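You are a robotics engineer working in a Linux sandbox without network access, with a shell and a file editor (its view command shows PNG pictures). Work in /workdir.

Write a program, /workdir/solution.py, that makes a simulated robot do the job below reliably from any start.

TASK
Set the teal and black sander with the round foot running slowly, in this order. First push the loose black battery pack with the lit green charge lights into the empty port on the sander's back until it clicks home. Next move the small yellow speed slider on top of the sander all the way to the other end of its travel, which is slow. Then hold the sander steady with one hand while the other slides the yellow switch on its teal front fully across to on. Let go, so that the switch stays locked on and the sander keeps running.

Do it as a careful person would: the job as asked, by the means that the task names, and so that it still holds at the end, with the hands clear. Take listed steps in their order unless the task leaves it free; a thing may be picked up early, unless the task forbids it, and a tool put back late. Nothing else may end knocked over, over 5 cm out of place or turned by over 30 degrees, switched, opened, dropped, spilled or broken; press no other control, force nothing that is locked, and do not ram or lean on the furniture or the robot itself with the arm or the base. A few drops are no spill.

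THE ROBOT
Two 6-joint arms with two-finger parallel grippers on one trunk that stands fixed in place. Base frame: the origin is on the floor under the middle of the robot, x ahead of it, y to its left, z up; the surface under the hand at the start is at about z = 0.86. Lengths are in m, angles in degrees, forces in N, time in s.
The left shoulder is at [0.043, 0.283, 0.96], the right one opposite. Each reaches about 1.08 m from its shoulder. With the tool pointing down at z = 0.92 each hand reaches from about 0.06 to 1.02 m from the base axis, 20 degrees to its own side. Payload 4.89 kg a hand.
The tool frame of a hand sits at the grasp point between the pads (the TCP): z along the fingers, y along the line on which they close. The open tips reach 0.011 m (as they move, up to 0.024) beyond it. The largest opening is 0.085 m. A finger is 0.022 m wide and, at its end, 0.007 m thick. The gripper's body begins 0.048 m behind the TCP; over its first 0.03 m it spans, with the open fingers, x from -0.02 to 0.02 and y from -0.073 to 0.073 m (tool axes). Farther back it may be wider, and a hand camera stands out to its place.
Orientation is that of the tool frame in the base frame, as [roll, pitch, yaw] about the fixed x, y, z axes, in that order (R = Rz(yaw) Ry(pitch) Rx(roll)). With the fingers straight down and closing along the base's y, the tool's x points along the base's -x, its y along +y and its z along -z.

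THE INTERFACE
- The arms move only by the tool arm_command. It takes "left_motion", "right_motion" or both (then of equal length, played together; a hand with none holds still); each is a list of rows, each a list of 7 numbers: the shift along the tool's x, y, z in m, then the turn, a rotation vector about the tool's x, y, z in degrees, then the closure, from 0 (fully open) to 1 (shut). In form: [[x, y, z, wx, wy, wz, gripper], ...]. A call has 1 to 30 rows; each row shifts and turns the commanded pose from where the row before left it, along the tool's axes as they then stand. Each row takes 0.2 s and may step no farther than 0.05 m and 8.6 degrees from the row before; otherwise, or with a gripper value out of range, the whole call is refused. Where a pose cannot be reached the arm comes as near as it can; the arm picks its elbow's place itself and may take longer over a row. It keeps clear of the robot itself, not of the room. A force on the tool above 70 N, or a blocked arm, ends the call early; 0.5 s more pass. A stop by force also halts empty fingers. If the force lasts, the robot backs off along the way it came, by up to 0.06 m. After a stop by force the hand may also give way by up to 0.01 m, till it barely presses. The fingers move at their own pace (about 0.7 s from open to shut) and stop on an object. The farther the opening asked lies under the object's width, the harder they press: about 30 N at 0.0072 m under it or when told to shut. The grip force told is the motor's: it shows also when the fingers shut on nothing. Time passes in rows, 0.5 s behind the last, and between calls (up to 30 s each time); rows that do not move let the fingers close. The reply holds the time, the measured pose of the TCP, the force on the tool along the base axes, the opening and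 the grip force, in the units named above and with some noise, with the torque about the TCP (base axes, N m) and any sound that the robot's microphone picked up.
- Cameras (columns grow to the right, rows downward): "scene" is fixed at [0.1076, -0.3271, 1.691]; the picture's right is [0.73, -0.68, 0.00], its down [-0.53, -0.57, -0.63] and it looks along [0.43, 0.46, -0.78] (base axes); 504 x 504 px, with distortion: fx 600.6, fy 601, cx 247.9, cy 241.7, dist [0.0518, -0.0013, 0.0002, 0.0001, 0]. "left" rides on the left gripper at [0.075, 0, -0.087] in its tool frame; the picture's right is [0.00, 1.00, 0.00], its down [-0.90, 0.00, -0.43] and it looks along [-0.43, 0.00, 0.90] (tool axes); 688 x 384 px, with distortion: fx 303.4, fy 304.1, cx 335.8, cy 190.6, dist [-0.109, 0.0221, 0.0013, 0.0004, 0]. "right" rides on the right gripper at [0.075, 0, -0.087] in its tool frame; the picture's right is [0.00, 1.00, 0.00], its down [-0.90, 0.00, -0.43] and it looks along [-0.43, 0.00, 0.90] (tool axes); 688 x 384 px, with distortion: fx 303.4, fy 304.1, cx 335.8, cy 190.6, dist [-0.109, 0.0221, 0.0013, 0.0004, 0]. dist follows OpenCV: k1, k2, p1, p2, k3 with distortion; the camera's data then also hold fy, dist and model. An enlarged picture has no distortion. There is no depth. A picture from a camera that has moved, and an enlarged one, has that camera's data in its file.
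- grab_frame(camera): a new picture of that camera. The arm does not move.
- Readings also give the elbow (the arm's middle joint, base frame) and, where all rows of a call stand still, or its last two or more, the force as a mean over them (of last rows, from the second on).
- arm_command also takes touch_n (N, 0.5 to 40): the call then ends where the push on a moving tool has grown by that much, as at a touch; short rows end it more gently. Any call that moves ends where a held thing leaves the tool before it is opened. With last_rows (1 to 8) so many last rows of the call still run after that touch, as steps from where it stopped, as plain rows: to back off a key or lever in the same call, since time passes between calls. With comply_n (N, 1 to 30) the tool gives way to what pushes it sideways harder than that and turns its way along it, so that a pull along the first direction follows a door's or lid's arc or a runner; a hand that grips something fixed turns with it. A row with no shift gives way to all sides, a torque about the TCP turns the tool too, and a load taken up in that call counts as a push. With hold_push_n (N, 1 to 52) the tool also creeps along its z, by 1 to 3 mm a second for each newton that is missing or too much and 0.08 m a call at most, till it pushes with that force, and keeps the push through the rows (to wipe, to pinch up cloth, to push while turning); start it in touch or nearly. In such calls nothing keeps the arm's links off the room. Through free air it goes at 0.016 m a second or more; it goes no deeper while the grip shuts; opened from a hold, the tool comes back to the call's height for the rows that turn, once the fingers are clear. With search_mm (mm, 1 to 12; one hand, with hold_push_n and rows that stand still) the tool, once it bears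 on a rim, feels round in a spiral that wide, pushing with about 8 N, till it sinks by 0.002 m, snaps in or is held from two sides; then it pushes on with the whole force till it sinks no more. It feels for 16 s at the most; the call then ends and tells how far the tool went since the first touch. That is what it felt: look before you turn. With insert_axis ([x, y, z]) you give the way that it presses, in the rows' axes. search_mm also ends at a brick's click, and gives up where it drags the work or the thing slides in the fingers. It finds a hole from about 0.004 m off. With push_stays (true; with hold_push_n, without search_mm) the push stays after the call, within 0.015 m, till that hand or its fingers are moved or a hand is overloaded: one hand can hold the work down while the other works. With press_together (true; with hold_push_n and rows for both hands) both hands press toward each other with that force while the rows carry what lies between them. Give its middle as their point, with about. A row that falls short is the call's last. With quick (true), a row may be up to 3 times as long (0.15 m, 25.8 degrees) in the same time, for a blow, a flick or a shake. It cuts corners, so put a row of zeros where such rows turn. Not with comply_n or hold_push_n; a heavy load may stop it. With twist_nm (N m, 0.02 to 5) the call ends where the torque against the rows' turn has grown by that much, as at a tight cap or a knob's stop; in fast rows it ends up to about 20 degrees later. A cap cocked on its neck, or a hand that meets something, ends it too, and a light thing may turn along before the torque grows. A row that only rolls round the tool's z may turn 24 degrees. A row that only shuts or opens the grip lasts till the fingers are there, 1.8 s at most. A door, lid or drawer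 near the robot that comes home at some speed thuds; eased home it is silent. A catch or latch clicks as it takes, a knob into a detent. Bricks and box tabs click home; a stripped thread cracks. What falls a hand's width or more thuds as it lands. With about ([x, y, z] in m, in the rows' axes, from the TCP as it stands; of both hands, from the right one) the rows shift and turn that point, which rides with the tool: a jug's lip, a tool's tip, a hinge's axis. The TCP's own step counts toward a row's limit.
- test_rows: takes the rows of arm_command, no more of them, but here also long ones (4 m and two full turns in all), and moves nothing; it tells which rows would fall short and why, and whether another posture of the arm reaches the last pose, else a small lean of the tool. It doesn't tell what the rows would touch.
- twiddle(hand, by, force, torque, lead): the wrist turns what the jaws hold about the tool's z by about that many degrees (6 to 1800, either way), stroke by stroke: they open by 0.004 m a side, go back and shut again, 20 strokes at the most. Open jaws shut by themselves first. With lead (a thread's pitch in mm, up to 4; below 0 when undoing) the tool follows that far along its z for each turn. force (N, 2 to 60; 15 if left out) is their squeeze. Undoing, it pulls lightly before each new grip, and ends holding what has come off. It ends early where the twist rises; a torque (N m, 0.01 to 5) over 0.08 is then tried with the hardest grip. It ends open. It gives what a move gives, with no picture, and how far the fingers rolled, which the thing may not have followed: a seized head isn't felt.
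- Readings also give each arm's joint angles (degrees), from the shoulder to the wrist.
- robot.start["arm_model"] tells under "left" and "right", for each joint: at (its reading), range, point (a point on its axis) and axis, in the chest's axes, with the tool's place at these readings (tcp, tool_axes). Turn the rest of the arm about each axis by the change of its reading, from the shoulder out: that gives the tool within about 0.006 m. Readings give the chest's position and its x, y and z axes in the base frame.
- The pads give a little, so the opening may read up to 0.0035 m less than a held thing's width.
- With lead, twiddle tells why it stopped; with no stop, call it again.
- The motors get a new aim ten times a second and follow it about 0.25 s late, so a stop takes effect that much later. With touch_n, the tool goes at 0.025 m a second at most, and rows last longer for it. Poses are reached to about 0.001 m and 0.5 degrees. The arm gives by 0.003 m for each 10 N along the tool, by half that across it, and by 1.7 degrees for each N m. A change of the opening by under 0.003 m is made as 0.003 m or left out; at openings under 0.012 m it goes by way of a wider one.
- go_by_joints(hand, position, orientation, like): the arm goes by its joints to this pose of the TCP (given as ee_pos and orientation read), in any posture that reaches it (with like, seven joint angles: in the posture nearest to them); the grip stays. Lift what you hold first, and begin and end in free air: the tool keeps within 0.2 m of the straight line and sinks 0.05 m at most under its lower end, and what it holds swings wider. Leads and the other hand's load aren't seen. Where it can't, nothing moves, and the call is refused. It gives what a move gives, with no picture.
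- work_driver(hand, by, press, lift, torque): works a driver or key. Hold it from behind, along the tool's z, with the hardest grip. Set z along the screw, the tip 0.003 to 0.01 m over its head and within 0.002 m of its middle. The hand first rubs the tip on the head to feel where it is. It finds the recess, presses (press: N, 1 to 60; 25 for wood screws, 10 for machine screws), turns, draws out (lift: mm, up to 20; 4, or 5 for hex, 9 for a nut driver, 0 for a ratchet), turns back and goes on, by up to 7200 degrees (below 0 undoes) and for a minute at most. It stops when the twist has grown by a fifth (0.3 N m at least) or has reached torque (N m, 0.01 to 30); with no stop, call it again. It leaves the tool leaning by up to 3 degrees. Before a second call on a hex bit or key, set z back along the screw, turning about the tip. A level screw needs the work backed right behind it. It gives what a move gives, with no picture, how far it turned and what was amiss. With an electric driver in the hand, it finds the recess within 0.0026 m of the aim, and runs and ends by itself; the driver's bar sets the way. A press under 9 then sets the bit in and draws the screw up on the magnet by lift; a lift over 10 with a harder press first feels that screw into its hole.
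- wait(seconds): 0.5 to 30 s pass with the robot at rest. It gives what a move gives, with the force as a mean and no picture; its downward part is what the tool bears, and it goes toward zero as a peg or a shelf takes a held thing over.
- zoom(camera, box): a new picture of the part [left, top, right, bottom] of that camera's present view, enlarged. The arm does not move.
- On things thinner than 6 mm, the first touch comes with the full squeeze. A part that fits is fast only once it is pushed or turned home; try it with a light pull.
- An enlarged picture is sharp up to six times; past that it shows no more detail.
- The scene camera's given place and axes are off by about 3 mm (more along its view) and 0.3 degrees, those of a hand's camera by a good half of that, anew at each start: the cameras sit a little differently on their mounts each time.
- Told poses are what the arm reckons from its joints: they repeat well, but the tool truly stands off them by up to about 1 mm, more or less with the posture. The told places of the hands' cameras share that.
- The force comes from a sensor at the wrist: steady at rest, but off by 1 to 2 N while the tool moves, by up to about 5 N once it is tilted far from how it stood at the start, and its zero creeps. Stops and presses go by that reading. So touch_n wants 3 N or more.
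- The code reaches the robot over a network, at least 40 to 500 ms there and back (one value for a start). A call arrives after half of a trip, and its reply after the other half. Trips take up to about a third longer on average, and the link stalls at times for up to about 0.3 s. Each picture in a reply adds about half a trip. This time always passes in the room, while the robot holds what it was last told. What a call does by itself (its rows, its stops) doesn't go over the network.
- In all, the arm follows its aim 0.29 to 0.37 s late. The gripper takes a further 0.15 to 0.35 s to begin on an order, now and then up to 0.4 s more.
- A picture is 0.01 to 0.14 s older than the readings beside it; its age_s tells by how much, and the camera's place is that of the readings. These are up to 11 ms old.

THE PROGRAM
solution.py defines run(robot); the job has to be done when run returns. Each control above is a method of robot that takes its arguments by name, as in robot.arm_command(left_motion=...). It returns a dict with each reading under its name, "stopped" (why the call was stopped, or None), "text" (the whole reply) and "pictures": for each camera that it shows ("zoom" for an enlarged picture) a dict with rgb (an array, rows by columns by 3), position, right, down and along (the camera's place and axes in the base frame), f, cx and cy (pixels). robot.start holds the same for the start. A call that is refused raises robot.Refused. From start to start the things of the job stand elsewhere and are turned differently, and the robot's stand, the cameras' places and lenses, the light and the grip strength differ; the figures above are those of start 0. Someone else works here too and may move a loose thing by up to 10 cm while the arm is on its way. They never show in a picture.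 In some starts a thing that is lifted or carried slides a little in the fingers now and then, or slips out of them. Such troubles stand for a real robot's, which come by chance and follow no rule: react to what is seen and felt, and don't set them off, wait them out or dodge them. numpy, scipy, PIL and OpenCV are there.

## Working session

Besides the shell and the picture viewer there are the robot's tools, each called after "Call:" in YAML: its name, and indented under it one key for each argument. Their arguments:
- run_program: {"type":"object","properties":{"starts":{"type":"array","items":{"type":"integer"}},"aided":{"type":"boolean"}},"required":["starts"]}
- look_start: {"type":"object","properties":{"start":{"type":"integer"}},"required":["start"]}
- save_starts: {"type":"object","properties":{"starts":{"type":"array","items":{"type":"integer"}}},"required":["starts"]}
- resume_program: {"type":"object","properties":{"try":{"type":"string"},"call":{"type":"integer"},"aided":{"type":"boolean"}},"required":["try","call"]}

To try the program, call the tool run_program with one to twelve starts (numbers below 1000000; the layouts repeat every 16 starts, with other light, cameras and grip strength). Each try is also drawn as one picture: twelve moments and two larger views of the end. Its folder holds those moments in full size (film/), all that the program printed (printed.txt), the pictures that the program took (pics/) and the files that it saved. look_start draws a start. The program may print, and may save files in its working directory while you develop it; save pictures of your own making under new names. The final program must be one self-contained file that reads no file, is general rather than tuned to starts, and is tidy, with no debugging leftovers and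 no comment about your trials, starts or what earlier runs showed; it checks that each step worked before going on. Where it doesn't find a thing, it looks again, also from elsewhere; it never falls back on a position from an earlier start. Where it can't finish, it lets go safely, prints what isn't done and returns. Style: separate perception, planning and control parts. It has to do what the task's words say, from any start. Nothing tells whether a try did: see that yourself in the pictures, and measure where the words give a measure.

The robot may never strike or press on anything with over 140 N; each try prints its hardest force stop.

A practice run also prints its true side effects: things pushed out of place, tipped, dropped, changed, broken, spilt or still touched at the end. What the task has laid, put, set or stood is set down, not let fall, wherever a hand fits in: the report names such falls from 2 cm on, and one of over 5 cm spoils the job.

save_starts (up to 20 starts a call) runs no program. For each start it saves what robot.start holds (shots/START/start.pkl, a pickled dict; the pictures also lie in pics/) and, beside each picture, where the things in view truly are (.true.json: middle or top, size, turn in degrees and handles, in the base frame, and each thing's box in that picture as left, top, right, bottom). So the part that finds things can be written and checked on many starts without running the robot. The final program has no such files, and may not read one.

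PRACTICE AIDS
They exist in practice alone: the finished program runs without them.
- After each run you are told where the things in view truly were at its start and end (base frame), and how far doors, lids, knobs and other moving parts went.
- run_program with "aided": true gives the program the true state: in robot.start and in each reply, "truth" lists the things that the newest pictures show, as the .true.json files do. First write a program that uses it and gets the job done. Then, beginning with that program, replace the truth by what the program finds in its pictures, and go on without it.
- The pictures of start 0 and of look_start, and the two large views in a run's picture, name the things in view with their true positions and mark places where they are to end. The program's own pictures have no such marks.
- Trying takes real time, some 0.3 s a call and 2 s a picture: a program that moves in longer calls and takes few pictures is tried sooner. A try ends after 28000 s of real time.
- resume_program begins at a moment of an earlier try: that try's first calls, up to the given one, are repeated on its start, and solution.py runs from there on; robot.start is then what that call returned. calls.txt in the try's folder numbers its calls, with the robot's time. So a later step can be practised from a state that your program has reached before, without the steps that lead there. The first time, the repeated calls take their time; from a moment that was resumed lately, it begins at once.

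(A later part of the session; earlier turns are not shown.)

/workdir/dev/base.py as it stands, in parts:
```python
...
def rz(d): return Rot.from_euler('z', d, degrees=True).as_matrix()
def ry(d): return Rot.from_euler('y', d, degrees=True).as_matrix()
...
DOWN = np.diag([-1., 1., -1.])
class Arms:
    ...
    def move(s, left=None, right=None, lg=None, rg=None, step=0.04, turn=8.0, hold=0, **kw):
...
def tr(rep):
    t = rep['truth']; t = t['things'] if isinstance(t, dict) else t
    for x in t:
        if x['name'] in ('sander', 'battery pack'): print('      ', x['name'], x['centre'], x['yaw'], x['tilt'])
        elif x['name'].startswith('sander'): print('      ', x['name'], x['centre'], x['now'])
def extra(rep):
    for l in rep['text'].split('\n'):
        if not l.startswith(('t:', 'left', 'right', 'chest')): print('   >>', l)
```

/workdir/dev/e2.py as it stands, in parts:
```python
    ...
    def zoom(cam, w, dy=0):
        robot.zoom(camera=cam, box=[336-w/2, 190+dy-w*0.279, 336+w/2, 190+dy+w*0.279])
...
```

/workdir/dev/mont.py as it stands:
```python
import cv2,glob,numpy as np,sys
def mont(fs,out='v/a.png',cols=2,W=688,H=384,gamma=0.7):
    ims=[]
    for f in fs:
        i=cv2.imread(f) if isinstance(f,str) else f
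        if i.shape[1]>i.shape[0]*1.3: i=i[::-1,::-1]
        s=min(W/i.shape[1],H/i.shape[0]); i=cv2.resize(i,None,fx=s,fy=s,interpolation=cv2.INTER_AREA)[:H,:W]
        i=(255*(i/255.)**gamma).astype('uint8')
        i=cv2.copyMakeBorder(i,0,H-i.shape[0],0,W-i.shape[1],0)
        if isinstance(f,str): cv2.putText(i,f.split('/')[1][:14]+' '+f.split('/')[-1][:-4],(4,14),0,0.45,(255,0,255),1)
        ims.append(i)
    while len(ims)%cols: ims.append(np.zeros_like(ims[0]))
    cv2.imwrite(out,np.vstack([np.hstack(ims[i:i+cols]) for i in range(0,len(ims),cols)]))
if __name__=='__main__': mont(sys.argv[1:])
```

```bash
cd /workdir; cat runs/008_start15/calls.txt | tail -12 | tr '\n' ';'; cat > dev/e6.py <<'EOF'
def brief(A, h, tag):
    l = A.last
    print(tag, l['t'], l['stopped'], h, l[h+'_ee_pos'], l[h+'_orientation'], l.get(h+'_mean force'), l[h+'_contact_force'], l[h+'_opening']); extra(l)
def run(robot):
    A = Arms(robot); A.grip = dict(left=1.0, right=1.0)
    foot = np.array([0.62, 0, 0.0]); psi = 0
    S = lambda u, v, z: foot + rz(psi) @ np.array([u, v, z])
    RD = rz(psi) @ DOWN; RF = rz(psi) @ ry(-60) @ DOWN
    def go(**k):
        A.move(**k)
        assert not A.last['stopped'], A.last['stopped']
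    A.cmd['right'] = (S(0.083, 0, 0.935), RD); A.cmd['left'] = (S(-0.02, 0, 0.984), RF)
    go(right=(S(0.085, 0, 0.945), RD), step=0.003, hold=2); brief(A, 'right', 'ease')
    go(rg=0.05, hold=2); brief(A, 'right', 'open')
    go(right=(S(0.085, 0, 1.05), RD))
    go(right=(S(0.022, -0.007, 1.05), RD), rg=1-0.032/0.085, hold=2); brief(A, 'right', 'above')
    tr(robot.grab_frame(camera='right'))
    go(right=(S(0.022, -0.007, 1.0225), RD), step=0.005, touch_n=5, hold=2); brief(A, 'right', 'down')
    tr(robot.grab_frame(camera='right'))
    robot.zoom(camera='scene', box=[40, 230, 240, 430])
    for v in np.arange(0.0, 0.024, 0.003):
        go(right=(S(0.022, v, 1.0225), RD), step=0.002, hold=2); brief(A, 'right', 'slide %.3f' % v)
        if abs(A.last['right_contact_force'][1]) > 12: break
    tr(robot.grab_frame(camera='right'))
    go(right=[(S(0.022, 0.007, 1.0225), RD), (S(0.022, 0.007, 1.06), RD)], step=0.01)
    tr(robot.grab_frame(camera='right'))
    go(lg=0.0, rg=0.0, hold=2)
    ax = RF[:, 2]; g = S(-0.02, 0, 0.984)
    go(left=(g-0.07*ax, RF))
    go(right=[(S(0.012, 0, 1.06), RD), (S(0.012, 0, 0.990), RD)], step=0.02, hold=2); brief(A, 'right', 'cap')
    go(rg=1.0, hold=2); brief(A, 'right', 'cap')
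    RS = rz(psi) @ ry(-70) @ DOWN; ax = RS[:, 2]
    tip = lambda v, back=0: S(-0.0425, v, 0.945) - (0.0225+back)*ax
    go(left=(tip(0.007, 0.04), RS), lg=1-0.032/0.085, hold=2); brief(A, 'left', 'pre')
    tr(robot.grab_frame(camera='left'))
    go(left=(tip(0.007), RS), step=0.005, touch_n=5, hold=2); brief(A, 'left', 'in')
    tr(robot.grab_frame(camera='left'))
    robot.zoom(camera='scene', box=[40, 230, 240, 430])
    for v in np.arange(0.0, -0.028, -0.003):
        go(left=(tip(v), RS), step=0.002, hold=2); brief(A, 'left', 'slide %.3f' % v)
        if abs(A.last['left_contact_force'][1]) > 16: break
    tr(robot.grab_frame(camera='left'))
    go(left=[(tip(-0.007), RS), (tip(-0.007, 0.06), RS)], step=0.01); brief(A, 'left', 'out')
    tr(robot.grab_frame(camera='left'))
    go(rg=0.0, hold=2); brief(A, 'right', 'open')
    go(right=(S(0.012, 0, 1.1), RD)); brief(A, 'right', 'up')
    for k in range(2):
        A.last = robot.wait(seconds=5); extra(A.last)
        tr(robot.grab_frame(camera='left'))
EOF
cat dev/base.py dev/e6.py > solution.py
```

```text
18 35.5 s arm_command;19 37.6 s arm_command;20 39.6 s arm_command;21 41.8 s arm_command;22 44.0 s arm_command;23 46.2 s arm_command;24 48.4 s arm_command;25 50.6 s arm_command;26 52.8 s arm_command;27 53.1 s zoom;28 57.2 s arm_command;29 57.5 s zoom;
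```

Call:
resume_program:
  try: "runs/008_start15"
  call: 23
  aided: true

```text
start 15: the program ran to its end; ended at 130 s after 47 calls; force stops 0; side effects: none; picture: runs/009_start15/film.png
truly, at the start (base frame, m): sander middle [0.653, 0.0, 0.929], turned -90.0 degrees; sander speed slider middle [0.642, -0.007, 1.002], slid to 0.014 (shut 0.0, open 0.014); sander switch middle [0.578, 0.007, 0.947], slid to 0.0 (shut 0.0, open 0.014); battery pack middle [0.4, 0.0, 0.882], turned 90.0 degrees; used sanding disc middle [0.62, 0.0, 0.861], turned 90.0 degrees; varnished door middle [0.675, 0.335, 0.869], turned 90.0 degrees; new sanding disc middle [0.6, -0.19, 0.861], turned 90.0 degrees; new sanding disc middle [0.75, -0.19, 0.861], turned 90.0 degrees; heat gun middle [0.875, 0.008, 0.949], turned -65.0 degrees
truly, at the end (base frame, m): sander middle [0.653, -0.001, 0.929], turned -89.0 degrees; sander speed slider middle [0.642, 0.006, 1.002], slid to 0.0 (shut 0.0, open 0.014); sander switch middle [0.577, -0.009, 0.947], slid to 0.014 (shut 0.0, open 0.014); used sanding disc middle [0.62, -0.001, 0.861], turned 91.0 degrees; battery pack middle [0.705, 0.0, 0.934], turned 91.0 degrees; new sanding disc middle [0.6, -0.19, 0.861], turned 90.0 degrees; heat gun middle [0.875, 0.008, 0.949], turned -65.0 degrees; new sanding disc middle [0.75, -0.19, 0.861], turned 90.0 degrees; varnished door middle [0.675, 0.335, 0.869], turned 90.0 degrees; tack cloth middle [0.96, -0.18, 0.863], its own corners [[1.02, -0.241, 0.861], [1.021, -0.236, 0.863], [1.018, -0.236, 0.864], [1.014, -0.24, 0.866]], 27% lying open
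truly, parts that move: sander speed slider slides from 0 (shut) to 14 (open) mm: 14 at the start, -0 to 14 on the way, 0 at the end; sander switch slides from 0 (shut) to 14 (open) mm: 0 at the start, 0 to 14 on the way, 14 at the end
der [0.653, 0.0, 0.929] -90.0 0
       sander speed slider [0.642, 0.007, 1.002] 0.0
       sander switch [0.578, 0.007, 0.947] 0.0
       battery pack [0.705, 0.001, 0.934] 90.0 0
slide 0.000 93.7 None left [0.5556, 0.0004, 0.9536] [179.8, 69.9, 179.8] [-1.81, 1.73, -1.05] [-1.8, 1.9, -0.9] 0.0317
slide -0.003 95.5 None left [0.5556, -0.0023, 0.9538] [179.7, 69.9, 179.8] [-2.24, 2.73, -1.23] [-2.5, 2.9, -1.5] 0.032
slide -0.006 97.3 None left [0.5553, -0.0056, 0.9537] [179.7, 69.9, 179.7] [-0.9, 3.0, -1.21] [-1.1, 2.7, -1.3] 0.032
slide -0.009 99.1 None left [0.5555, -0.0086, 0.9535] [179.8, 69.9, 179.8] [-1.48, 2.71, -1.48] [-0.8, 2.5, -1.3] 0.032
slide -0.012 100.9 None left [0.556, -0.0115, 0.9536] [179.8, 69.9, 179.8] [-1.34, 1.76, -1.18] [-1.3, 2.0, -1.1] 0.0317
   >> heard: click
slide -0.015 102.7 None left [0.5552, -0.0144, 0.9538] [179.8, 69.9, 179.7] [-1.5, 1.97, -1.17] [-1.3, 2.1, -1.3] 0.0317
slide -0.018 104.5 None left [0.5554, -0.0164, 0.9538] [179.6, 69.9, 179.7] [-2.42, 4.6, -1.07] [-2.2, 4.7, -0.8] 0.032
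slide -0.021 106.3 None left [0.5555, -0.0181, 0.9537] [179.3, 69.9, 179.8] [-2.78, 9.93, -1.18] [-3.0, 9.8, -1.1] 0.0331
slide -0.024 108.1 None left [0.5558, -0.0201, 0.9537] [179.3, 69.9, -179.9] [-2.72, 14.04, -1.59] [-2.9, 14.1, -1.4] 0.0335
slide -0.027 109.9 None left [0.5559, -0.0217, 0.9539] [179.4, 69.9, -179.7] [-2.31, 16.69, -2.08] [-2.7, 16.6, -2.1] 0.0346
       sander [0.653, -0.001, 0.929] -88.0 0
       sander speed slider [0.642, 0.005, 1.002] -0.0
       sander switch [0.578, -0.011, 0.947] 0.014
       battery pack [0.705, 0.0, 0.934] 92.0 0
out 112.9 None left [0.4991, -0.0068, 0.9735] [179.7, 69.9, 179.7] None [-1.2, 1.7, -1.3] 0.0317
       sander [0.653, -0.001, 0.929] -89.0 0
       sander speed slider [0.642, 0.006, 1.002] 0.0
       sander switch [0.577, -0.009, 0.947] 0.014
       battery pack [0.705, 0.0, 0.934] 91.0 0
open 115.8 None right [0.6311, -0.0011, 0.9897] [179.9, 0.1, -179.7] [0.19, -0.43, -0.16] [0.2, -0.2, -0.4] 0.0853
up 117.4 None right [0.6312, 0.0004, 1.0992] [179.9, 0.1, -179.7] None [-0.4, 0.0, -0.2] 0.0853
       sander [0.653, -0.001, 0.929] -89.0 0
       sander speed slider [0.642, 0.006, 1.002] 0.0
       sander switch [0.577, -0.009, 0.947] 0.014
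       battery pack [0.705, 0.0, 0.934] 91.0 0
       sander [0.653, -0.001, 0.929] -89.0 0
       sander speed slider [0.642, 0.006, 1.002] 0.0
       sander switch [0.577, -0.009, 0.947] 0.014
       battery pack [0.705, 0.0, 0.934] 91.0 0
```

```bash
cd /workdir; R=$(ls -d runs/* | tail -1); cat $R/printed.txt | cut -c1-200; python3 dev/mont.py $(ls $R/pics/*.png | tail -12)
```

```text
ease 48.4 None right [0.7044, 0.0003, 0.945] [179.9, 0.3, 180.0] [-0.18, -0.72, 0.19] [-1.1, -1.0, 0.6] 0.0619
open 51.0 None right [0.7044, 0.0002, 0.945] [-180.0, 0.2, 180.0] [0.15, -0.43, -0.47] [0.0, -0.5, 0.1] 0.0803
above 54.4 None right [0.6412, -0.0072, 1.0493] [179.9, 0.2, 180.0] [-0.17, -0.43, -0.35] [0.3, -0.2, 0.0] 0.0317
       sander [0.653, 0.0, 0.929] -90.0 0
       sander speed slider [0.642, -0.007, 1.002] 0.014
       sander switch [0.578, 0.007, 0.947] 0.0
       battery pack [0.705, 0.0, 0.934] 90.0 0
down 57.4 None right [0.6415, -0.0073, 1.022] [179.9, 0.2, 180.0] [0.28, -0.74, -0.1] [0.3, -0.9, -0.1] 0.0317
       sander [0.653, 0.0, 0.929] -90.0 0
       sander speed slider [0.642, -0.007, 1.002] 0.014
       sander switch [0.578, 0.007, 0.947] 0.0
       battery pack [0.705, 0.0, 0.934] 90.0 0
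slide 0.000 60.5 None right [0.6412, 0.0002, 1.0218] [179.9, 0.2, 180.0] [0.15, -0.41, -0.07] [0.4, -0.3, -0.2] 0.0317
slide 0.003 62.3 None right [0.6413, 0.0031, 1.022] [-180.0, 0.2, 180.0] [0.58, -2.1, -0.02] [0.8, -2.4, 0.0] 0.032
slide 0.006 64.1 None right [0.6418, 0.0064, 1.022] [-180.0, 0.1, -180.0] [-0.72, -1.51, -0.12] [-0.6, -1.3, 0.0] 0.032
slide 0.009 65.9 None right [0.6412, 0.0088, 1.0221] [-180.0, 0.2, -180.0] [1.07, -1.55, -0.23] [0.9, -1.6, -0.1] 0.032
slide 0.012 67.8 None right [0.642, 0.0122, 1.022] [179.9, 0.2, -180.0] [0.15, -0.66, -0.17] [0.3, -0.6, -0.2] 0.0317
   >> heard: click
slide 0.015 69.5 None right [0.6416, 0.0151, 1.0217] [179.9, 0.2, -180.0] [-0.2, -0.35, -0.08] [-0.2, -0.4, -0.1] 0.0317
slide 0.018 71.3 None right [0.6413, 0.0169, 1.0213] [-179.9, 0.2, -180.0] [0.53, -3.54, 0.22] [0.4, -3.8, 0.2] 0.0324
slide 0.021 73.1 None right [0.6416, 0.0183, 1.0214] [-179.6, 0.2, 179.9] [-0.62, -9.14, 0.63] [-0.6, -9.0, 0.5] 0.0331
       sander [0.653, 0.001, 0.929] -90.0 0
       sander speed slider [0.642, 0.008, 1.002] -0.0
       sander switch [0.578, 0.007, 0.947] 0.0
       battery pack [0.705, 0.001, 0.934] 90.0 0
       sander [0.653, 0.0, 0.929] -90.0 0
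       sander speed slider [0.642, 0.007, 1.002] 0.0
       sander switch [0.578, 0.007, 0.947] 0.0
       battery pack [0.705, 0.001, 0.934] 90.0 0
cap 82.3 None right [0.6314, 0.0001, 0.9896] [179.9, 0.2, 180.0] [0.25, -0.25, -0.02] [0.0, -0.4, 0.4] 0.0853
cap 85.2 None right [0.6314, 0.0004, 0.9899] [179.9, 0.2, 180.0] [0.04, -0.21, 1.84] [0.1, -0.5, 2.8] 0.0716
pre 87.0 None left [0.5187, 0.0071, 0.9676] [179.8, 69.9, 179.8] [-2.16, 1.57, -0.14] [-1.7, 1.1, -1.1] 0.0317
       sander [0.653, 0.0, 0.929] -90.0 0
       sander speed slider [0.642, 0.007, 1.002] 0.0
       sander switch [0.578, 0.007, 0.947] 0.0
       battery pack [0.705, 0.001, 0.934] 90.0 0
in 90.7 None left [0.5552, 0.0076, 0.954] [179.8, 69.9, 179.8] [-1.78, 1.23, -1.23] [-1.9, 1.1, -1.1] 0.0317
       sander [0.653, 0.0, 0.929] -90.0 0
       sander speed slider [0.642, 0.007, 1.002] 0.0
       sander switch [0.578, 0.007, 0.947] 0.0
       battery pack [0.705, 0.001, 0.934] 90.0 0
slide 0.000 93.7 None left [0.5556, 0.0004, 0.9536] [179.8, 69.9, 179.8] [-1.81, 1.73, -1.05] [-1.8, 1.9, -0.9] 0.0317
slide -0.003 95.5 None left [0.5556, -0.0023, 0.9538] [179.7, 69.9, 179.8] [-2.24, 2.73, -1.23] [-2.5, 2.9, -1.5] 0.032
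slide -0.006 97.3 None left [0.5553, -0.0056, 0.9537] [179.7, 69.9, 179.7] [-0.9, 3.0, -1.21] [-1.1, 2.7, -1.3] 0.032
slide -0.009 99.1 None left [0.5555, -0.0086, 0.9535] [179.8, 69.9, 179.8] [-1.48, 2.71, -1.48] [-0.8, 2.5, -1.3] 0.032
slide -0.012 100.9 None left [0.556, -0.0115, 0.9536] [179.8, 69.9, 179.8] [-1.34, 1.76, -1.18] [-1.3, 2.0, -1.1] 0.0317
   >> heard: click
slide -0.015 102.7 None left [0.5552, -0.0144, 0.9538] [179.8, 69.9, 179.7] [-1.5, 1.97, -1.17] [-1.3, 2.1, -1.3] 0.0317
slide -0.018 104.5 None left [0.5554, -0.0164, 0.9538] [179.6, 69.9, 179.7] [-2.42, 4.6, -1.07] [-2.2, 4.7, -0.8] 0.032
slide -0.021 106.3 None left [0.5555, -0.0181, 0.9537] [179.3, 69.9, 179.8] [-2.78, 9.93, -1.18] [-3.0, 9.8, -1.1] 0.0331
slide -0.024 108.1 None left [0.5558, -0.0201, 0.9537] [179.3, 69.9, -179.9] [-2.72, 14.04, -1.59] [-2.9, 14.1, -1.4] 0.0335
slide -0.027 109.9 None left [0.5559, -0.0217, 0.9539] [179.4, 69.9, -179.7] [-2.31, 16.69, -2.08] [-2.7, 16.6, -2.1] 0.0346
       sander [0.653, -0.001, 0.929] -88.0 0
       sander speed slider [0.642, 0.005, 1.002] -0.0
       sander switch [0.578, -0.011, 0.947] 0.014
       battery pack [0.705, 0.0, 0.934] 92.0 0
out 112.9 None left [0.4991, -0.0068, 0.9735] [179.7, 69.9, 179.7] None [-1.2, 1.7, -1.3] 0.0317
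       sander [0.653, -0.001, 0.929] -89.0 0
       sander speed slider [0.642, 0.006, 1.002] 0.0
       sander switch [0.577, -0.009, 0.947] 0.014
       battery pack [0.705, 0.0, 0.934] 91.0 0
open 115.8 None right [0.6311, -0.0011, 0.9897] [179.9, 0.1, -179.7] [0.19, -0.43, -0.16] [0.2, -0.2, -0.4] 0.0853
up 117.4 None right [0.6312, 0.0004, 1.0992] [179.9, 0.1, -179.7] None [-0.4, 0.0, -0.2] 0.0853
       sander [0.653, -0.001, 0.929] -89.0 0
       sander speed slider [0.642, 0.006, 1.002] 0.0
       sander switch [0.577, -0.009, 0.947] 0.014
       battery pack [0.705, 0.0, 0.934] 91.0 0
       sander [0.653, -0.001, 0.929] -89.0 0
       sander speed slider [0.642, 0.006, 1.002] 0.0
       sander switch [0.577, -0.009, 0.947] 0.014
       battery pack [0.705, 0.0, 0.934] 91.0 0
```

View /workdir/v/a.png

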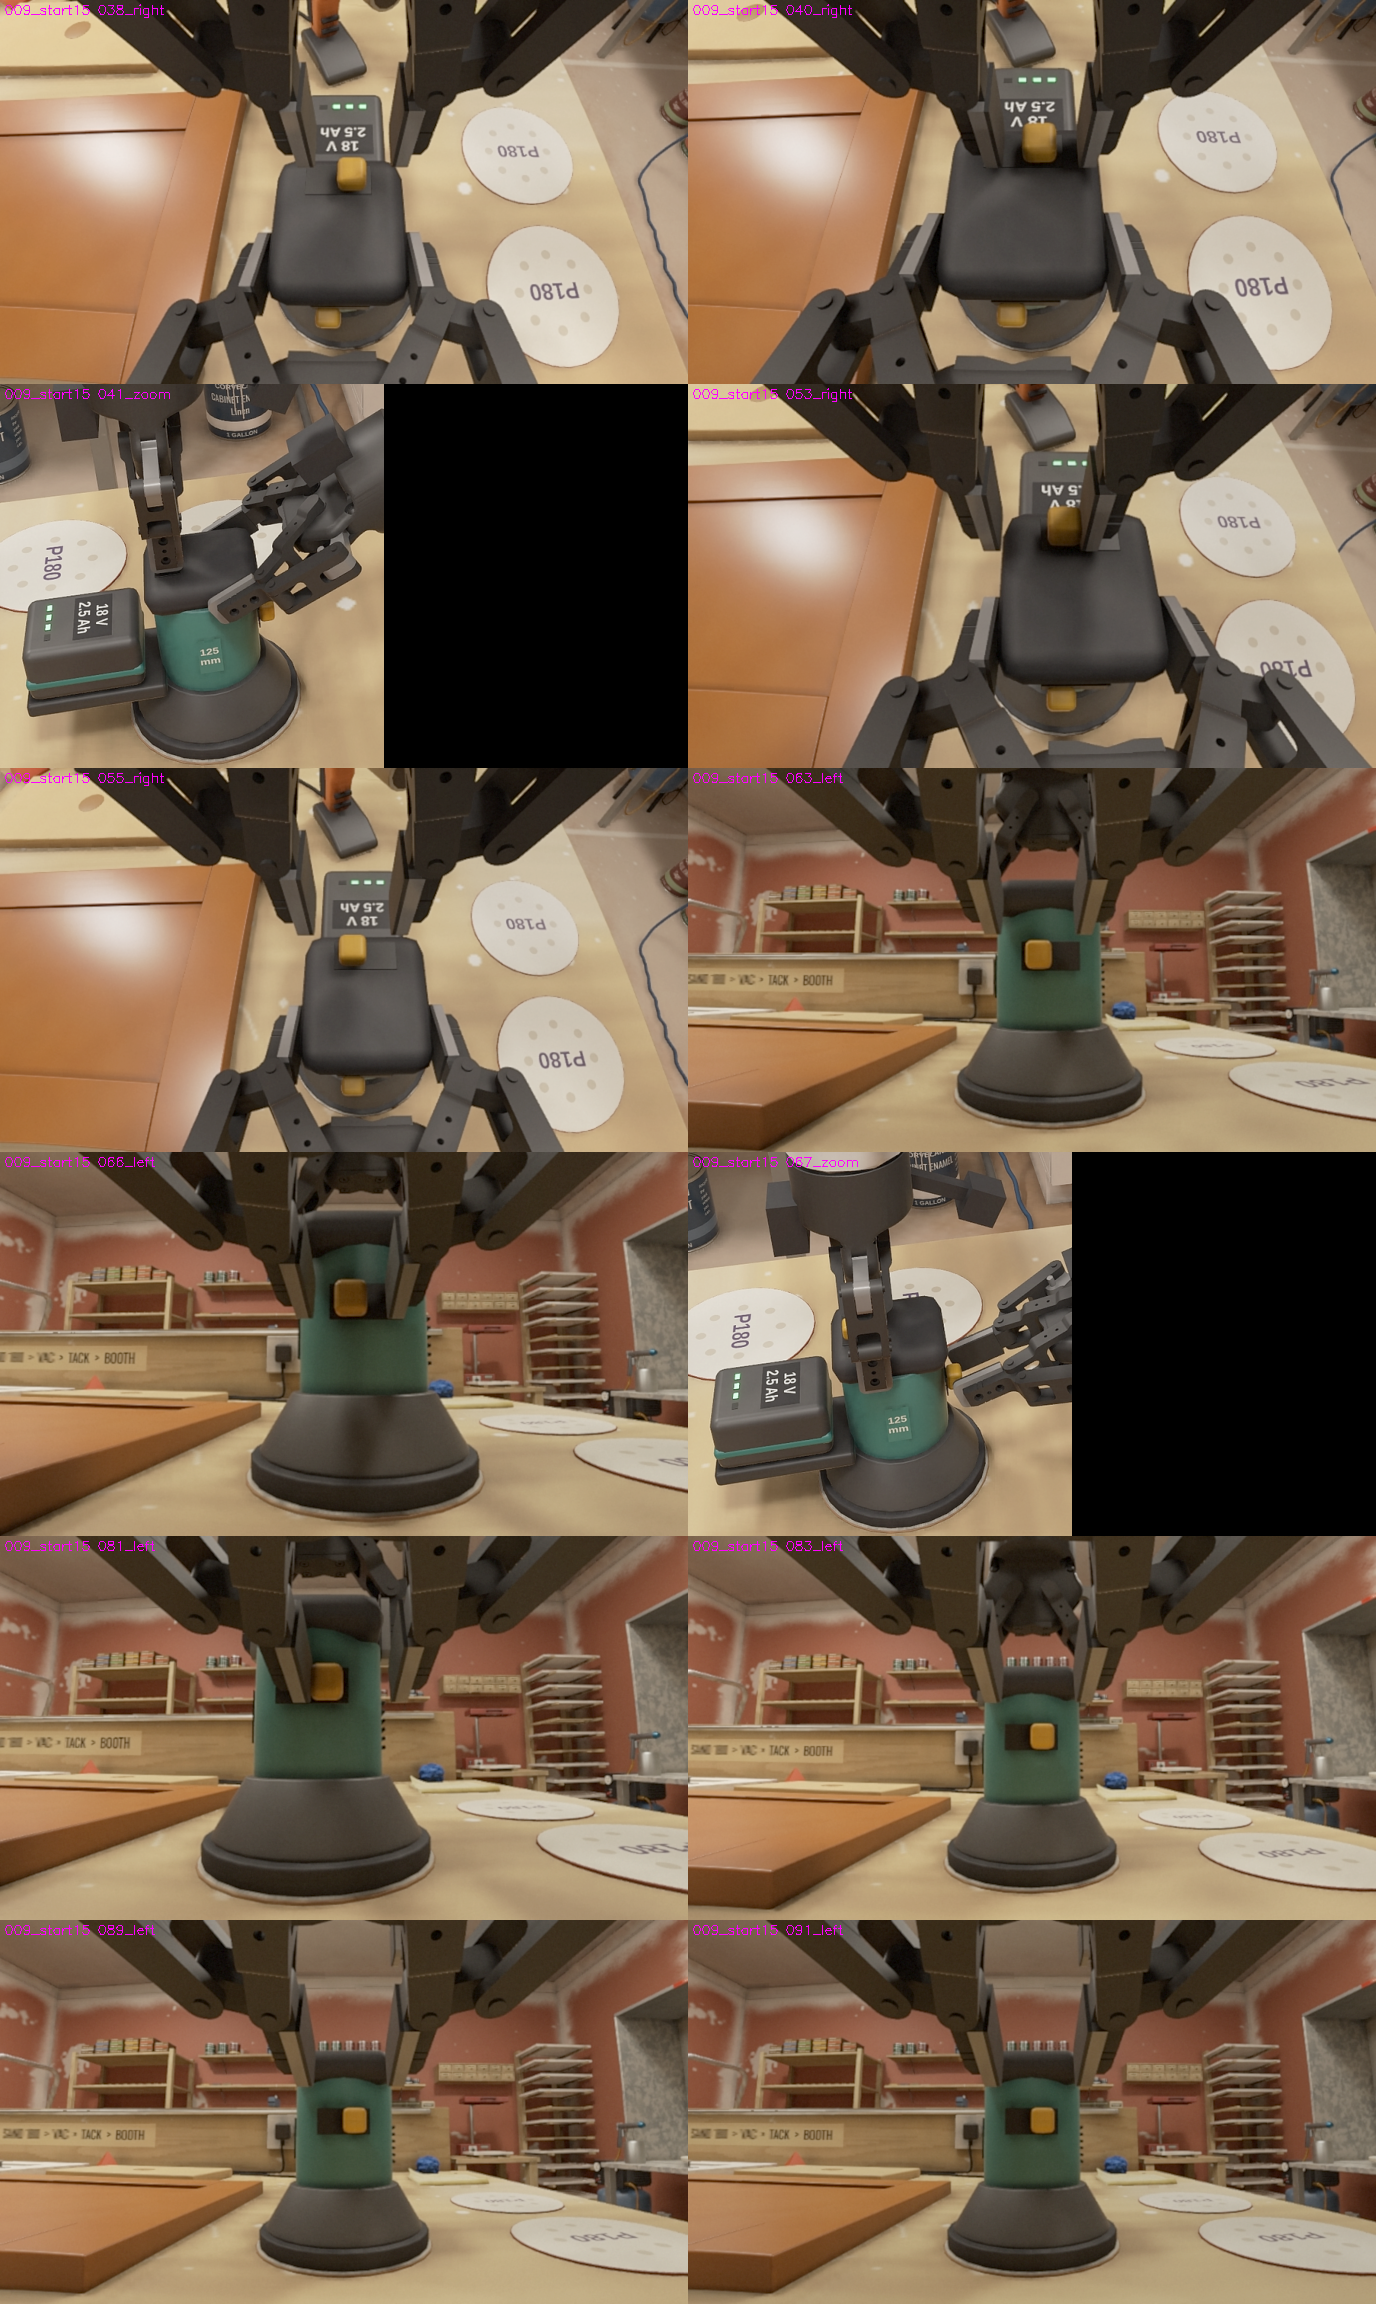

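```bash
cd /workdir; cat runs/009_start15/calls.txt | tail -28 | tr '\n' ';'; cat > dev/e7.py <<'EOF'
def run(robot):
    A = Arms(robot); A.grip = dict(left=1-0.032/0.085, right=1.0)
    foot = np.array([0.62, 0, 0.0]); psi = 0
    S = lambda u, v, z: foot + rz(psi) @ np.array([u, v, z])
    RS = rz(psi) @ ry(-70) @ DOWN; ax = RS[:, 2]
    tip = lambda v, back=0: S(-0.0425, v, 0.945) - (0.0225+back)*ax
    def noise():
        F = []
        for k in range(14):
            r = robot.wait(seconds=0.5); F.append(r['right_contact_force']+r['right_torque']); extra(r)
        print(np.round(np.mean(F, 0), 2), np.round(np.std(F, 0), 3)); return r
    noise()
    robot.zoom(camera='scene', box=[40, 260, 200, 420]); robot.zoom(camera='scene', box=[40, 260, 200, 420])
    A.move(left=(tip(-0.024), RS), step=0.002, touch_n=6); print(A.last['text'])
    A.move(left=[(tip(-0.007), RS), (tip(-0.007, 0.06), RS)], step=0.01); extra(A.last)
    r = noise(); print(r['text'])
    robot.zoom(camera='scene', box=[40, 260, 200, 420]); r = robot.zoom(camera='scene', box=[40, 260, 200, 420])
    print([t for t in r['truth'] if t['name'].startswith(('sander', 'batt'))])
EOF
cat dev/base.py dev/e7.py > solution.py
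```

```text
43 78.5 s arm_command;44 79.9 s arm_command;45 82.3 s arm_command;46 85.2 s arm_command;47 87.0 s arm_command;48 87.3 s grab_frame;49 90.7 s arm_command;50 91.0 s grab_frame;51 91.4 s zoom;52 93.7 s arm_command;53 95.5 s arm_command;54 97.3 s arm_command;55 99.1 s arm_command;56 100.9 s arm_command;57 102.7 s arm_command;58 104.5 s arm_command;59 106.3 s arm_command;60 108.1 s arm_command;61 109.9 s arm_command;62 110.2 s grab_frame;63 112.9 s arm_command;64 113.2 s grab_frame;65 115.8 s arm_command;66 117.4 s arm_command;67 123.2 s wait;68 123.5 s grab_frame;69 129.4 s wait;70 129.7 s grab_frame;
```

Call:
resume_program:
  try: "runs/009_start15"
  call: 51
  aided: true

```text
start 15: the program ran to its end; ended at 136 s after 34 calls; force stops 0; side effects: sander is still touched; picture: runs/010_start15/film.png
truly, at the start (base frame, m): sander middle [0.653, 0.0, 0.929], turned -90.0 degrees; sander speed slider middle [0.642, -0.007, 1.002], slid to 0.014 (shut 0.0, open 0.014); sander switch middle [0.578, 0.007, 0.947], slid to 0.0 (shut 0.0, open 0.014); battery pack middle [0.4, 0.0, 0.882], turned 90.0 degrees; used sanding disc middle [0.62, 0.0, 0.861], turned 90.0 degrees; varnished door middle [0.675, 0.335, 0.869], turned 90.0 degrees; new sanding disc middle [0.6, -0.19, 0.861], turned 90.0 degrees; new sanding disc middle [0.75, -0.19, 0.861], turned 90.0 degrees; heat gun middle [0.875, 0.008, 0.949], turned -65.0 degrees
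truly, at the end (base frame, m): sander middle [0.653, 0.0, 0.929], turned -90.0 degrees; sander speed slider middle [0.642, 0.007, 1.002], slid to 0.0 (shut 0.0, open 0.014); sander switch middle [0.578, -0.007, 0.947], slid to 0.014 (shut 0.0, open 0.014); battery pack middle [0.705, 0.0, 0.934], turned 90.0 degrees; used sanding disc middle [0.62, 0.0, 0.861], turned 90.0 degrees; new sanding disc middle [0.6, -0.19, 0.861], turned 90.0 degrees; new sanding disc middle [0.75, -0.19, 0.861], turned 90.0 degrees; heat gun middle [0.875, 0.008, 0.949], turned -65.0 degrees; varnished door middle [0.675, 0.335, 0.869], turned 90.0 degrees; tack cloth middle [0.96, -0.18, 0.863], its own corners [[1.02, -0.241, 0.861], [1.021, -0.236, 0.863], [1.018, -0.236, 0.864], [1.014, -0.24, 0.866]], 27% lying open
truly, parts that move: sander speed slider slides from 0 (shut) to 14 (open) mm: 14 at the start, -0 to 14 on the way, 0 at the end; sander switch slides from 0 (shut) to 14 (open) mm: 0 at the start, 0 to 14 on the way, 14 at the end
4  0.04  0.03  0.  ] [0.103 0.121 0.134 0.017 0.017 0.006]
t: 114.5
left_ee_pos: [0.5569, -0.0167, 0.9532]
left_orientation: [179.4, 69.9, 179.7]
left_contact_force: [-1.5, 1.6, -1.1]
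left_torque: [-0.13, -0.21, -0.17]
left_opening: 0.0317
left_grasp_force: 0.5
left_joint angles: [43.3, 38.6, 0.0, 113.0, 214.8, 130.4, 18.0]
left_elbow: [0.2481, 0.2329, 1.2919]
right_ee_pos: [0.6313, -0.0001, 0.9897]
right_orientation: [179.9, 0.1, -179.5]
right_contact_force: [-0.4, -1.4, 0.7]
right_torque: [-0.05, 0.0, 0.29]
right_opening: 0.0716
right_grasp_force: 28.5
right_joint angles: [25.4, 30.4, 0.0, 73.6, 104.2, 90.0, 24.9]
right_elbow: [0.251, -0.321, 1.327]
left joints allow a turn about the tool's z of: [190.0, -150.0]
chest position: [-0.0002, -0.0, 0.96]
chest axes: [[1.0, 0.0, 0.0], [0.0, 1.0, 0.0], [0.0, 0.0, 1.0]]
heard: click
stopped in row 15 (left hand): the force on the tool changed by as much as was asked; the commanded pose now lies on the row's line, as far along as the tool got
[-0.56 -1.32  0.17 -0.02 -0.02  0.16] [0.118 0.161 0.194 0.021 0.021 0.032]
t: 135.1
left_ee_pos: [0.4997, -0.0068, 0.9728]
left_orientation: [179.8, 70.4, 179.5]
left_contact_force: [-1.2, 1.0, -1.4]
left_mean force: [-1.28, 1.4, -1.43]
left_torque: [-0.11, -0.26, -0.14]
left_opening: 0.0317
left_grasp_force: 0.1
left_joint angles: [47.2, 33.3, 0.0, 119.9, 215.6, 133.5, 19.7]
left_elbow: [0.213, 0.244, 1.315]
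right_ee_pos: [0.6313, -0.0, 0.9898]
right_orientation: [179.9, 0.2, -179.8]
right_contact_force: [-0.6, -1.3, 0.0]
right_mean force: [-0.58, -1.16, 0.18]
right_torque: [0.0, 0.0, 0.12]
right_opening: 0.0716
right_grasp_force: 28.4
right_joint angles: [25.4, 30.4, 0.0, 73.6, 104.2, 90.0, 25.3]
right_elbow: [0.251, -0.321, 1.327]
chest position: [-0.0002, -0.0, 0.96]
chest axes: [[1.0, 0.0, 0.0], [0.0, 1.0, 0.0], [0.0, 0.0, 1.0]]
[{'name': 'sander', 'centre': [0.653, 0.0, 0.929], 'size': [0.123, 0.189, 0.134], 'yaw': -90.0, 'tilt': 0, 'foot_top_z': [0.862, 0.996]}, {'name': 'sander speed slider', 'centre': [0.642, 0.007, 1.002], 'handles': [[0.642, 0.007, 1.004]], 'moves': 'slides', 'axis': [0.01, -1.0, 0.0], 'now': 0.0, 'shut_open': [0.0, 0.014]}, {'name': 'sander switch', 'centre': [0.578, -0.007, 0.947], 'handles': [[0.576, -0.007, 0.947]], 'moves': 'slides', 'axis': [0.01, -1.0, 0.0], 'now': 0.014, 'shut_open': [0.0, 0.014]}, {'name': 'battery pack', 'centre': [0.705, 0.0, 0.934], 'size': [0.062, 0.078, 0.044], 'yaw': 90.0, 'tilt': 0, 'foot_top_z': [0.912, 0.956]}]
```

```bash
cd /workdir; R=$(ls -d runs/* | tail -1); cat $R/printed.txt | head -5; python3 dev/mont.py $(ls $R/pics/*.png | tail -4)
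```

```text
[ 0.19 -0.28  3.24  0.04  0.03  0.  ] [0.103 0.121 0.134 0.017 0.017 0.006]
t: 114.5
left_ee_pos: [0.5569, -0.0167, 0.9532]
left_orientation: [179.4, 69.9, 179.7]
left_contact_force: [-1.5, 1.6, -1.1]
```

View /workdir/v/a.png

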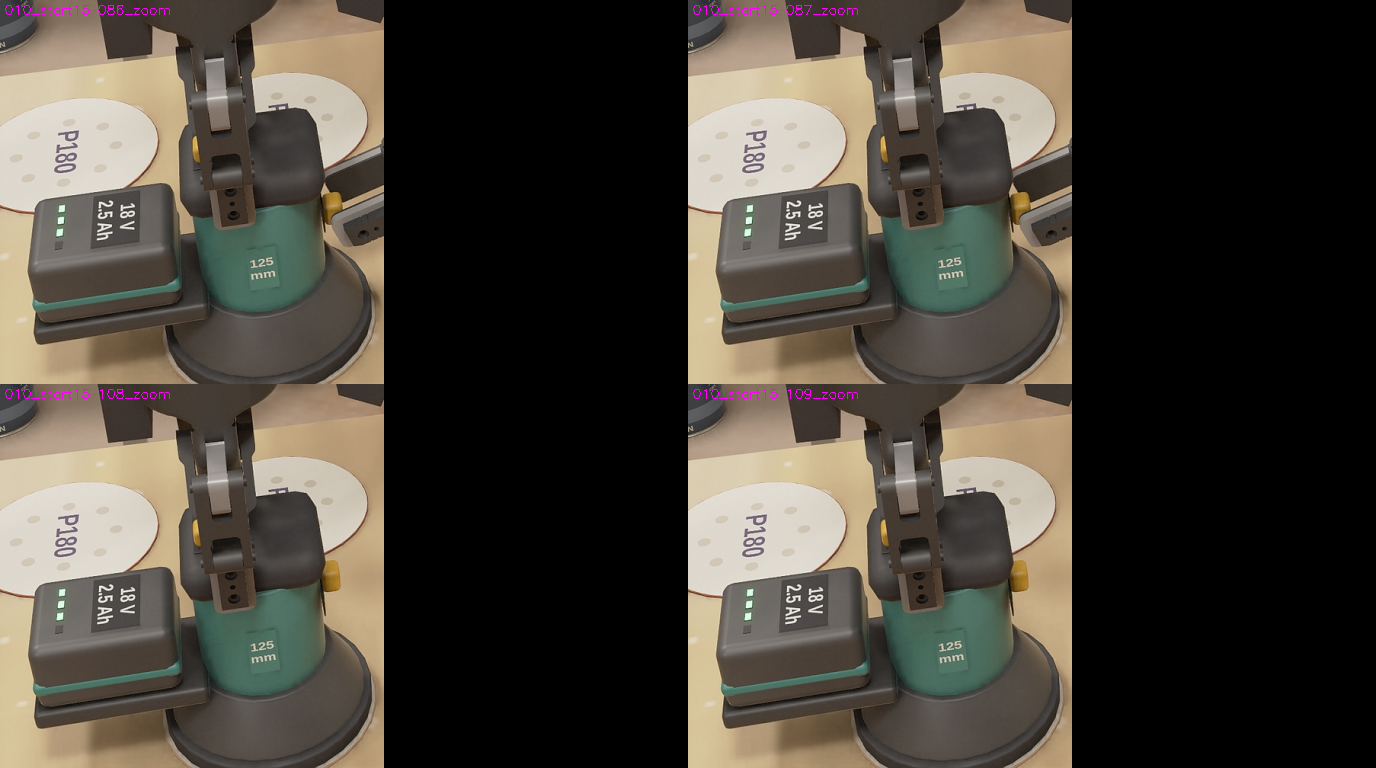

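```bash
cd /workdir; cat >> dev/base.py <<'EOF'
def brief(A, h, tag):
    l = A.last
    print(tag, l['t'], (l['stopped'] or '')[:60], h, l[h+'_ee_pos'], l[h+'_orientation'], l.get(h+'_mean force') or l[h+'_contact_force'], l[h+'_opening']); extra(l)
EOF
cat > dev/e8.py <<'EOF'
def run(robot):
    A = Arms(robot)
    foot = np.array([0.62, 0, 0.0]); psi = 0
    S = lambda u, v, z: foot + rz(psi) @ np.array([u, v, z])
    RD = rz(psi) @ DOWN; RF = rz(psi) @ ry(-60) @ DOWN
    def go(**k):
        A.move(**k)
        assert not A.last['stopped'], A.last['stopped']
    bat = np.array([0.4, 0, 0]); RB = rz(180) @ DOWN
    go(left=([0.45, 0.3, 1.15], DOWN), right=[(bat+[0.0, -0.1, 1.1], rz(90) @ DOWN), (bat+[0.0, 0, 1.0], RB), (bat+[0.0, 0, 0.893], RB)], hold=1, rg=0.0)
    go(rg=1.0, hold=2)
    go(right=[(bat+[0.0, 0, 0.91], RB), (S(-0.15, -0.16, 0.91), rz(90) @ RD), (S(0.0, -0.16, 0.91), RD), (S(0.085, -0.16, 0.955), RD)], hold=2, step=0.025); brief(A, 'right', 'staged')
    ax = RF[:, 2]; g = S(-0.02, 0, 0.984)
    go(left=[(g-0.08*ax+[0, 0.05, 0.03], RF), (g-0.06*ax, RF), (g, RF)], hold=2)
    go(lg=1.0, hold=3)
    go(right=(S(0.085, 0, 0.955), RD), step=0.025, hold=2); brief(A, 'right', 'over')
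    for z in np.arange(0.950, 0.925, -0.002):
        A.move(right=(S(0.085, 0, z), RD), step=0.002, hold=2); brief(A, 'right', 'down %.3f' % z)
        if A.last['stopped'] or A.last['right_contact_force'][2] > 26 or 'snap' in A.last['text']: break
    tr(robot.grab_frame(camera='scene'))
    A.move(right=(S(0.085, 0, 0.951), RD), step=0.002, hold=2); brief(A, 'right', 'pull')
    go(right=(S(0.085, 0, 0.945), RD), step=0.003, hold=2); brief(A, 'right', 'ease')
    go(rg=0.05, hold=2); brief(A, 'right', 'open')
    go(right=(S(0.085, 0, 1.05), RD))
    go(right=(S(0.022, -0.007, 1.05), RD), rg=1-0.032/0.085, hold=2); brief(A, 'right', 'above')
    go(right=(S(0.022, -0.007, 1.0225), RD), step=0.005, touch_n=5, hold=2); brief(A, 'right', 'down')
    A.move(right=(S(0.022, 0.024, 1.0225), RD), step=0.002, touch_n=6); brief(A, 'right', 'slide')
    go(right=[(S(0.022, 0.007, 1.0225), RD), (S(0.022, 0.007, 1.06), RD)], step=0.01)
    go(lg=0.0, rg=0.0, hold=2)
    go(left=(g-0.07*ax, RF))
    go(right=[(S(0.012, 0, 1.06), RD), (S(0.012, 0, 0.990), RD)], step=0.02, hold=2); brief(A, 'right', 'cap')
    go(rg=1.0, hold=2); brief(A, 'right', 'cap')
    RS = rz(psi) @ ry(-70) @ DOWN; ax = RS[:, 2]
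    tip = lambda v, back=0: S(-0.0425, v, 0.945) - (0.0225+back)*ax
    go(left=(tip(0.007, 0.04), RS), lg=1-0.032/0.085, hold=2); brief(A, 'left', 'pre')
    go(left=(tip(0.007), RS), step=0.005, touch_n=5, hold=2); brief(A, 'left', 'in')
    A.move(left=(tip(-0.024), RS), step=0.002, touch_n=6); brief(A, 'left', 'slide')
    go(left=[(tip(-0.007), RS), (tip(-0.007, 0.06), RS)], step=0.01); brief(A, 'left', 'out')
    F = []
    for k in range(14):
        r = robot.wait(seconds=0.5); F.append(r['right_contact_force']+r['right_torque']); extra(r)
    print(np.round(np.mean(F, 0), 2), np.round(np.std(F, 0), 3))
    go(rg=0.0, hold=2); brief(A, 'right', 'open')
    go(right=(S(0.012, 0, 1.1), RD)); brief(A, 'right', 'up')
    A.last = robot.wait(seconds=5); extra(A.last)
EOF
cat dev/base.py dev/e8.py > solution.py
```

```text
(no output)
```

Call:
run_program:
  starts: [14]
  aided: true

```text
start 14: the program ran to its end; ended at 107 s after 49 calls; force stops 0; side effects: none; picture: runs/011_start14/film.png
truly, at the start (base frame, m): sander middle [0.653, 0.0, 0.929], turned -90.0 degrees; sander speed slider middle [0.642, -0.007, 1.002], slid to 0.014 (shut 0.0, open 0.014); sander switch middle [0.578, 0.007, 0.947], slid to 0.0 (shut 0.0, open 0.014); new sanding disc middle [0.6, -0.19, 0.861], turned 90.0 degrees; varnished door middle [0.675, 0.335, 0.869], turned 90.0 degrees; new sanding disc middle [0.75, -0.19, 0.861], turned 90.0 degrees; used sanding disc middle [0.62, 0.0, 0.861], turned 90.0 degrees; battery pack middle [0.4, 0.0, 0.882], turned 90.0 degrees; heat gun switch middle [0.9, 0.02, 1.044], slid to 0.0 (shut 0.0, open 0.024); heat gun middle [0.875, 0.008, 0.949], turned -65.0 degrees
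truly, at the end (base frame, m): sander middle [0.653, 0.0, 0.929], turned -90.0 degrees; sander speed slider middle [0.642, 0.007, 1.002], slid to 0.0 (shut 0.0, open 0.014); sander switch middle [0.578, -0.008, 0.947], slid to 0.014 (shut 0.0, open 0.014); used sanding disc middle [0.62, -0.001, 0.861], turned 90.0 degrees; battery pack middle [0.705, 0.0, 0.934], turned -89.0 degrees; new sanding disc middle [0.6, -0.19, 0.861], turned 90.0 degrees; heat gun switch middle [0.9, 0.02, 1.044], slid to 0.0 (shut 0.0, open 0.024); heat gun middle [0.875, 0.008, 0.949], turned -65.0 degrees; new sanding disc middle [0.75, -0.19, 0.861], turned 90.0 degrees; varnished door middle [0.675, 0.335, 0.869], turned 90.0 degrees; tack cloth middle [0.96, -0.18, 0.863], its own corners [[1.02, -0.241, 0.861], [1.021, -0.236, 0.863], [1.018, -0.236, 0.864], [1.014, -0.24, 0.866]], 27% lying open
truly, parts that move: sander speed slider slides from 0 (shut) to 14 (open) mm: 14 at the start, -0 to 14 on the way, 0 at the end; sander switch slides from 0 (shut) to 14 (open) mm: 0 at the start, 0 to 14 on the way, 14 at the end; heat gun switch slides from 0 (shut) to 24 (open) mm: 0 at the start, 0 to 0 on the way, 0 at the end
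 [0.705, 0.0005, 0.9463] [-179.9, 0.0, -179.9] [1.08, -0.35, 2.27] 0.0619
down 0.942 34.2  right [0.705, 0.0004, 0.9465] [-179.9, 0.0, -179.9] [0.31, -0.21, 6.43] 0.0619
down 0.940 35.9  right [0.7048, 0.0002, 0.9464] [-180.0, 0.2, -179.9] [1.87, 0.95, 9.75] 0.0619
down 0.938 37.7  right [0.7051, 0.0004, 0.9463] [-180.0, 0.1, -179.9] [-0.51, -0.79, 13.89] 0.0619
down 0.936 39.4  right [0.7051, 0.0001, 0.9453] [-180.0, 0.3, -179.9] [1.59, -0.32, 15.49] 0.0619
   >> heard: snap
       sander [0.653, 0.0, 0.929] -90.0 0
       sander speed slider [0.642, -0.007, 1.002] 0.014
       sander switch [0.578, 0.007, 0.947] 0.0
       battery pack [0.705, 0.0, 0.934] -90.0 0
pull 42.8  right [0.7053, 0.0001, 0.9474] [-180.0, 0.7, -179.9] [1.9, -0.09, -15.18] 0.0619
ease 44.8  right [0.7055, -0.0, 0.9458] [180.0, 0.0, -179.9] [4.29, -0.48, -6.46] 0.0619
open 46.7  right [0.7051, -0.0002, 0.9447] [180.0, 0.0, -179.9] [1.66, -0.3, -1.5] 0.0815
above 50.6  right [0.6418, -0.0069, 1.0501] [179.9, 0.0, -179.9] [0.66, -0.93, 0.07] 0.0317
down 53.2  right [0.6422, -0.0071, 1.0224] [179.9, 0.0, -179.9] [0.7, -0.66, -0.73] 0.0317
slide 57.1 stopped in row 16 (right hand): the force on the tool change right [0.6419, 0.0163, 1.022] [-179.7, -0.1, 180.0] [1.1, -1.9, 0.8] 0.0317
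   >> heard: click
   >> stopped in row 16 (right hand): the force on the tool changed by as much as was asked; the commanded pose now lies on the row's line, as far along as the tool got
cap 65.2  right [0.6316, 0.0004, 0.9908] [179.6, 0.0, -180.0] [1.13, -0.55, 0.05] 0.0851
cap 68.0  right [0.6318, 0.0001, 0.9918] [179.9, -0.1, -179.9] [0.29, -0.79, 2.12] 0.07
pre 69.7  left [0.5191, 0.0079, 0.9675] [-179.9, 69.8, 179.9] [-0.82, -0.76, -2.23] 0.032
in 72.9  left [0.5563, 0.008, 0.9534] [-179.9, 69.8, 179.8] [-0.68, -0.61, -2.97] 0.032
slide 76.9 stopped in row 16 (left hand): the force on the tool changed left [0.5558, -0.0171, 0.9537] [179.9, 69.8, 179.8] [-1.4, -0.6, -2.2] 0.0324
   >> heard: click
   >> stopped in row 16 (left hand): the force on the tool changed by as much as was asked; the commanded pose now lies on the row's line, as far along as the tool got
out 79.5  left [0.4998, -0.0066, 0.9733] [179.8, 69.8, 179.8] [-0.5, -1.4, -3.0] 0.032
[-0.11 -1.45 -0.3  -0.03  0.13  0.05] [0.277 0.226 0.193 0.023 0.023 0.056]
open 99.7  right [0.6315, -0.0004, 0.9918] [179.9, -0.1, -179.6] [0.7, -0.56, -0.27] 0.0851
up 101.2  right [0.6317, -0.0006, 1.1016] [179.9, -0.1, -179.6] [0.6, -1.6, -0.5] 0.0851
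```

```bash
cd /workdir; R=$(ls -d runs/* | tail -1); cat $R/printed.txt | head -22 | cut -c1-160;  cat $R/calls.txt | head -12 | tr '\n' ';'
```

```text
staged 16.6  right [0.7046, -0.1603, 0.955] [-180.0, -0.1, -179.9] [1.41, 0.39, -3.42] 0.0619
over 25.3  right [0.705, -0.0002, 0.9546] [-180.0, -0.1, -179.9] [0.67, -0.41, -3.86] 0.0619
down 0.950 27.2  right [0.7053, -0.0001, 0.9504] [-180.0, -0.1, -179.9] [0.79, -0.2, -3.53] 0.0619
down 0.948 29.0  right [0.7054, -0.0001, 0.9483] [-180.0, -0.1, -179.9] [1.21, 0.02, -3.81] 0.0619
down 0.946 30.7  right [0.7053, -0.0, 0.9465] [-180.0, 0.0, -179.9] [0.74, 0.2, -1.94] 0.0619
down 0.944 32.5  right [0.705, 0.0005, 0.9463] [-179.9, 0.0, -179.9] [1.08, -0.35, 2.27] 0.0619
down 0.942 34.2  right [0.705, 0.0004, 0.9465] [-179.9, 0.0, -179.9] [0.31, -0.21, 6.43] 0.0619
down 0.940 35.9  right [0.7048, 0.0002, 0.9464] [-180.0, 0.2, -179.9] [1.87, 0.95, 9.75] 0.0619
down 0.938 37.7  right [0.7051, 0.0004, 0.9463] [-180.0, 0.1, -179.9] [-0.51, -0.79, 13.89] 0.0619
down 0.936 39.4  right [0.7051, 0.0001, 0.9453] [-180.0, 0.3, -179.9] [1.59, -0.32, 15.49] 0.0619
   >> heard: snap
       sander [0.653, 0.0, 0.929] -90.0 0
       sander speed slider [0.642, -0.007, 1.002] 0.014
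       sander switch [0.578, 0.007, 0.947] 0.0
       battery pack [0.705, 0.0, 0.934] -90.0 0
pull 42.8  right [0.7053, 0.0001, 0.9474] [-180.0, 0.7, -179.9] [1.9, -0.09, -15.18] 0.0619
ease 44.8  right [0.7055, -0.0, 0.9458] [180.0, 0.0, -179.9] [4.29, -0.48, -6.46] 0.0619
open 46.7  right [0.7051, -0.0002, 0.9447] [180.0, 0.0, -179.9] [1.66, -0.3, -1.5] 0.0815
above 50.6  right [0.6418, -0.0069, 1.0501] [179.9, 0.0, -179.9] [0.66, -0.93, 0.07] 0.0317
down 53.2  right [0.6422, -0.0071, 1.0224] [179.9, 0.0, -179.9] [0.7, -0.66, -0.73] 0.0317
slide 57.1 stopped in row 16 (right hand): the force on the tool change right [0.6419, 0.0163, 1.022] [-179.7, -0.1, 180.0] [1.1, -1.9, 0.8] 0.0317
   >> heard: click
1 6.4 s arm_command;2 8.6 s arm_command;3 15.5 s arm_command;4 16.6 s arm_command;5 20.4 s arm_command;6 22.5 s arm_command;7 25.3 s arm_command;8 27.2 s arm_command;9 29.0 s arm_command;10 30.7 s arm_command;11 32.5 s arm_command;12 34.2 s arm_command;
```

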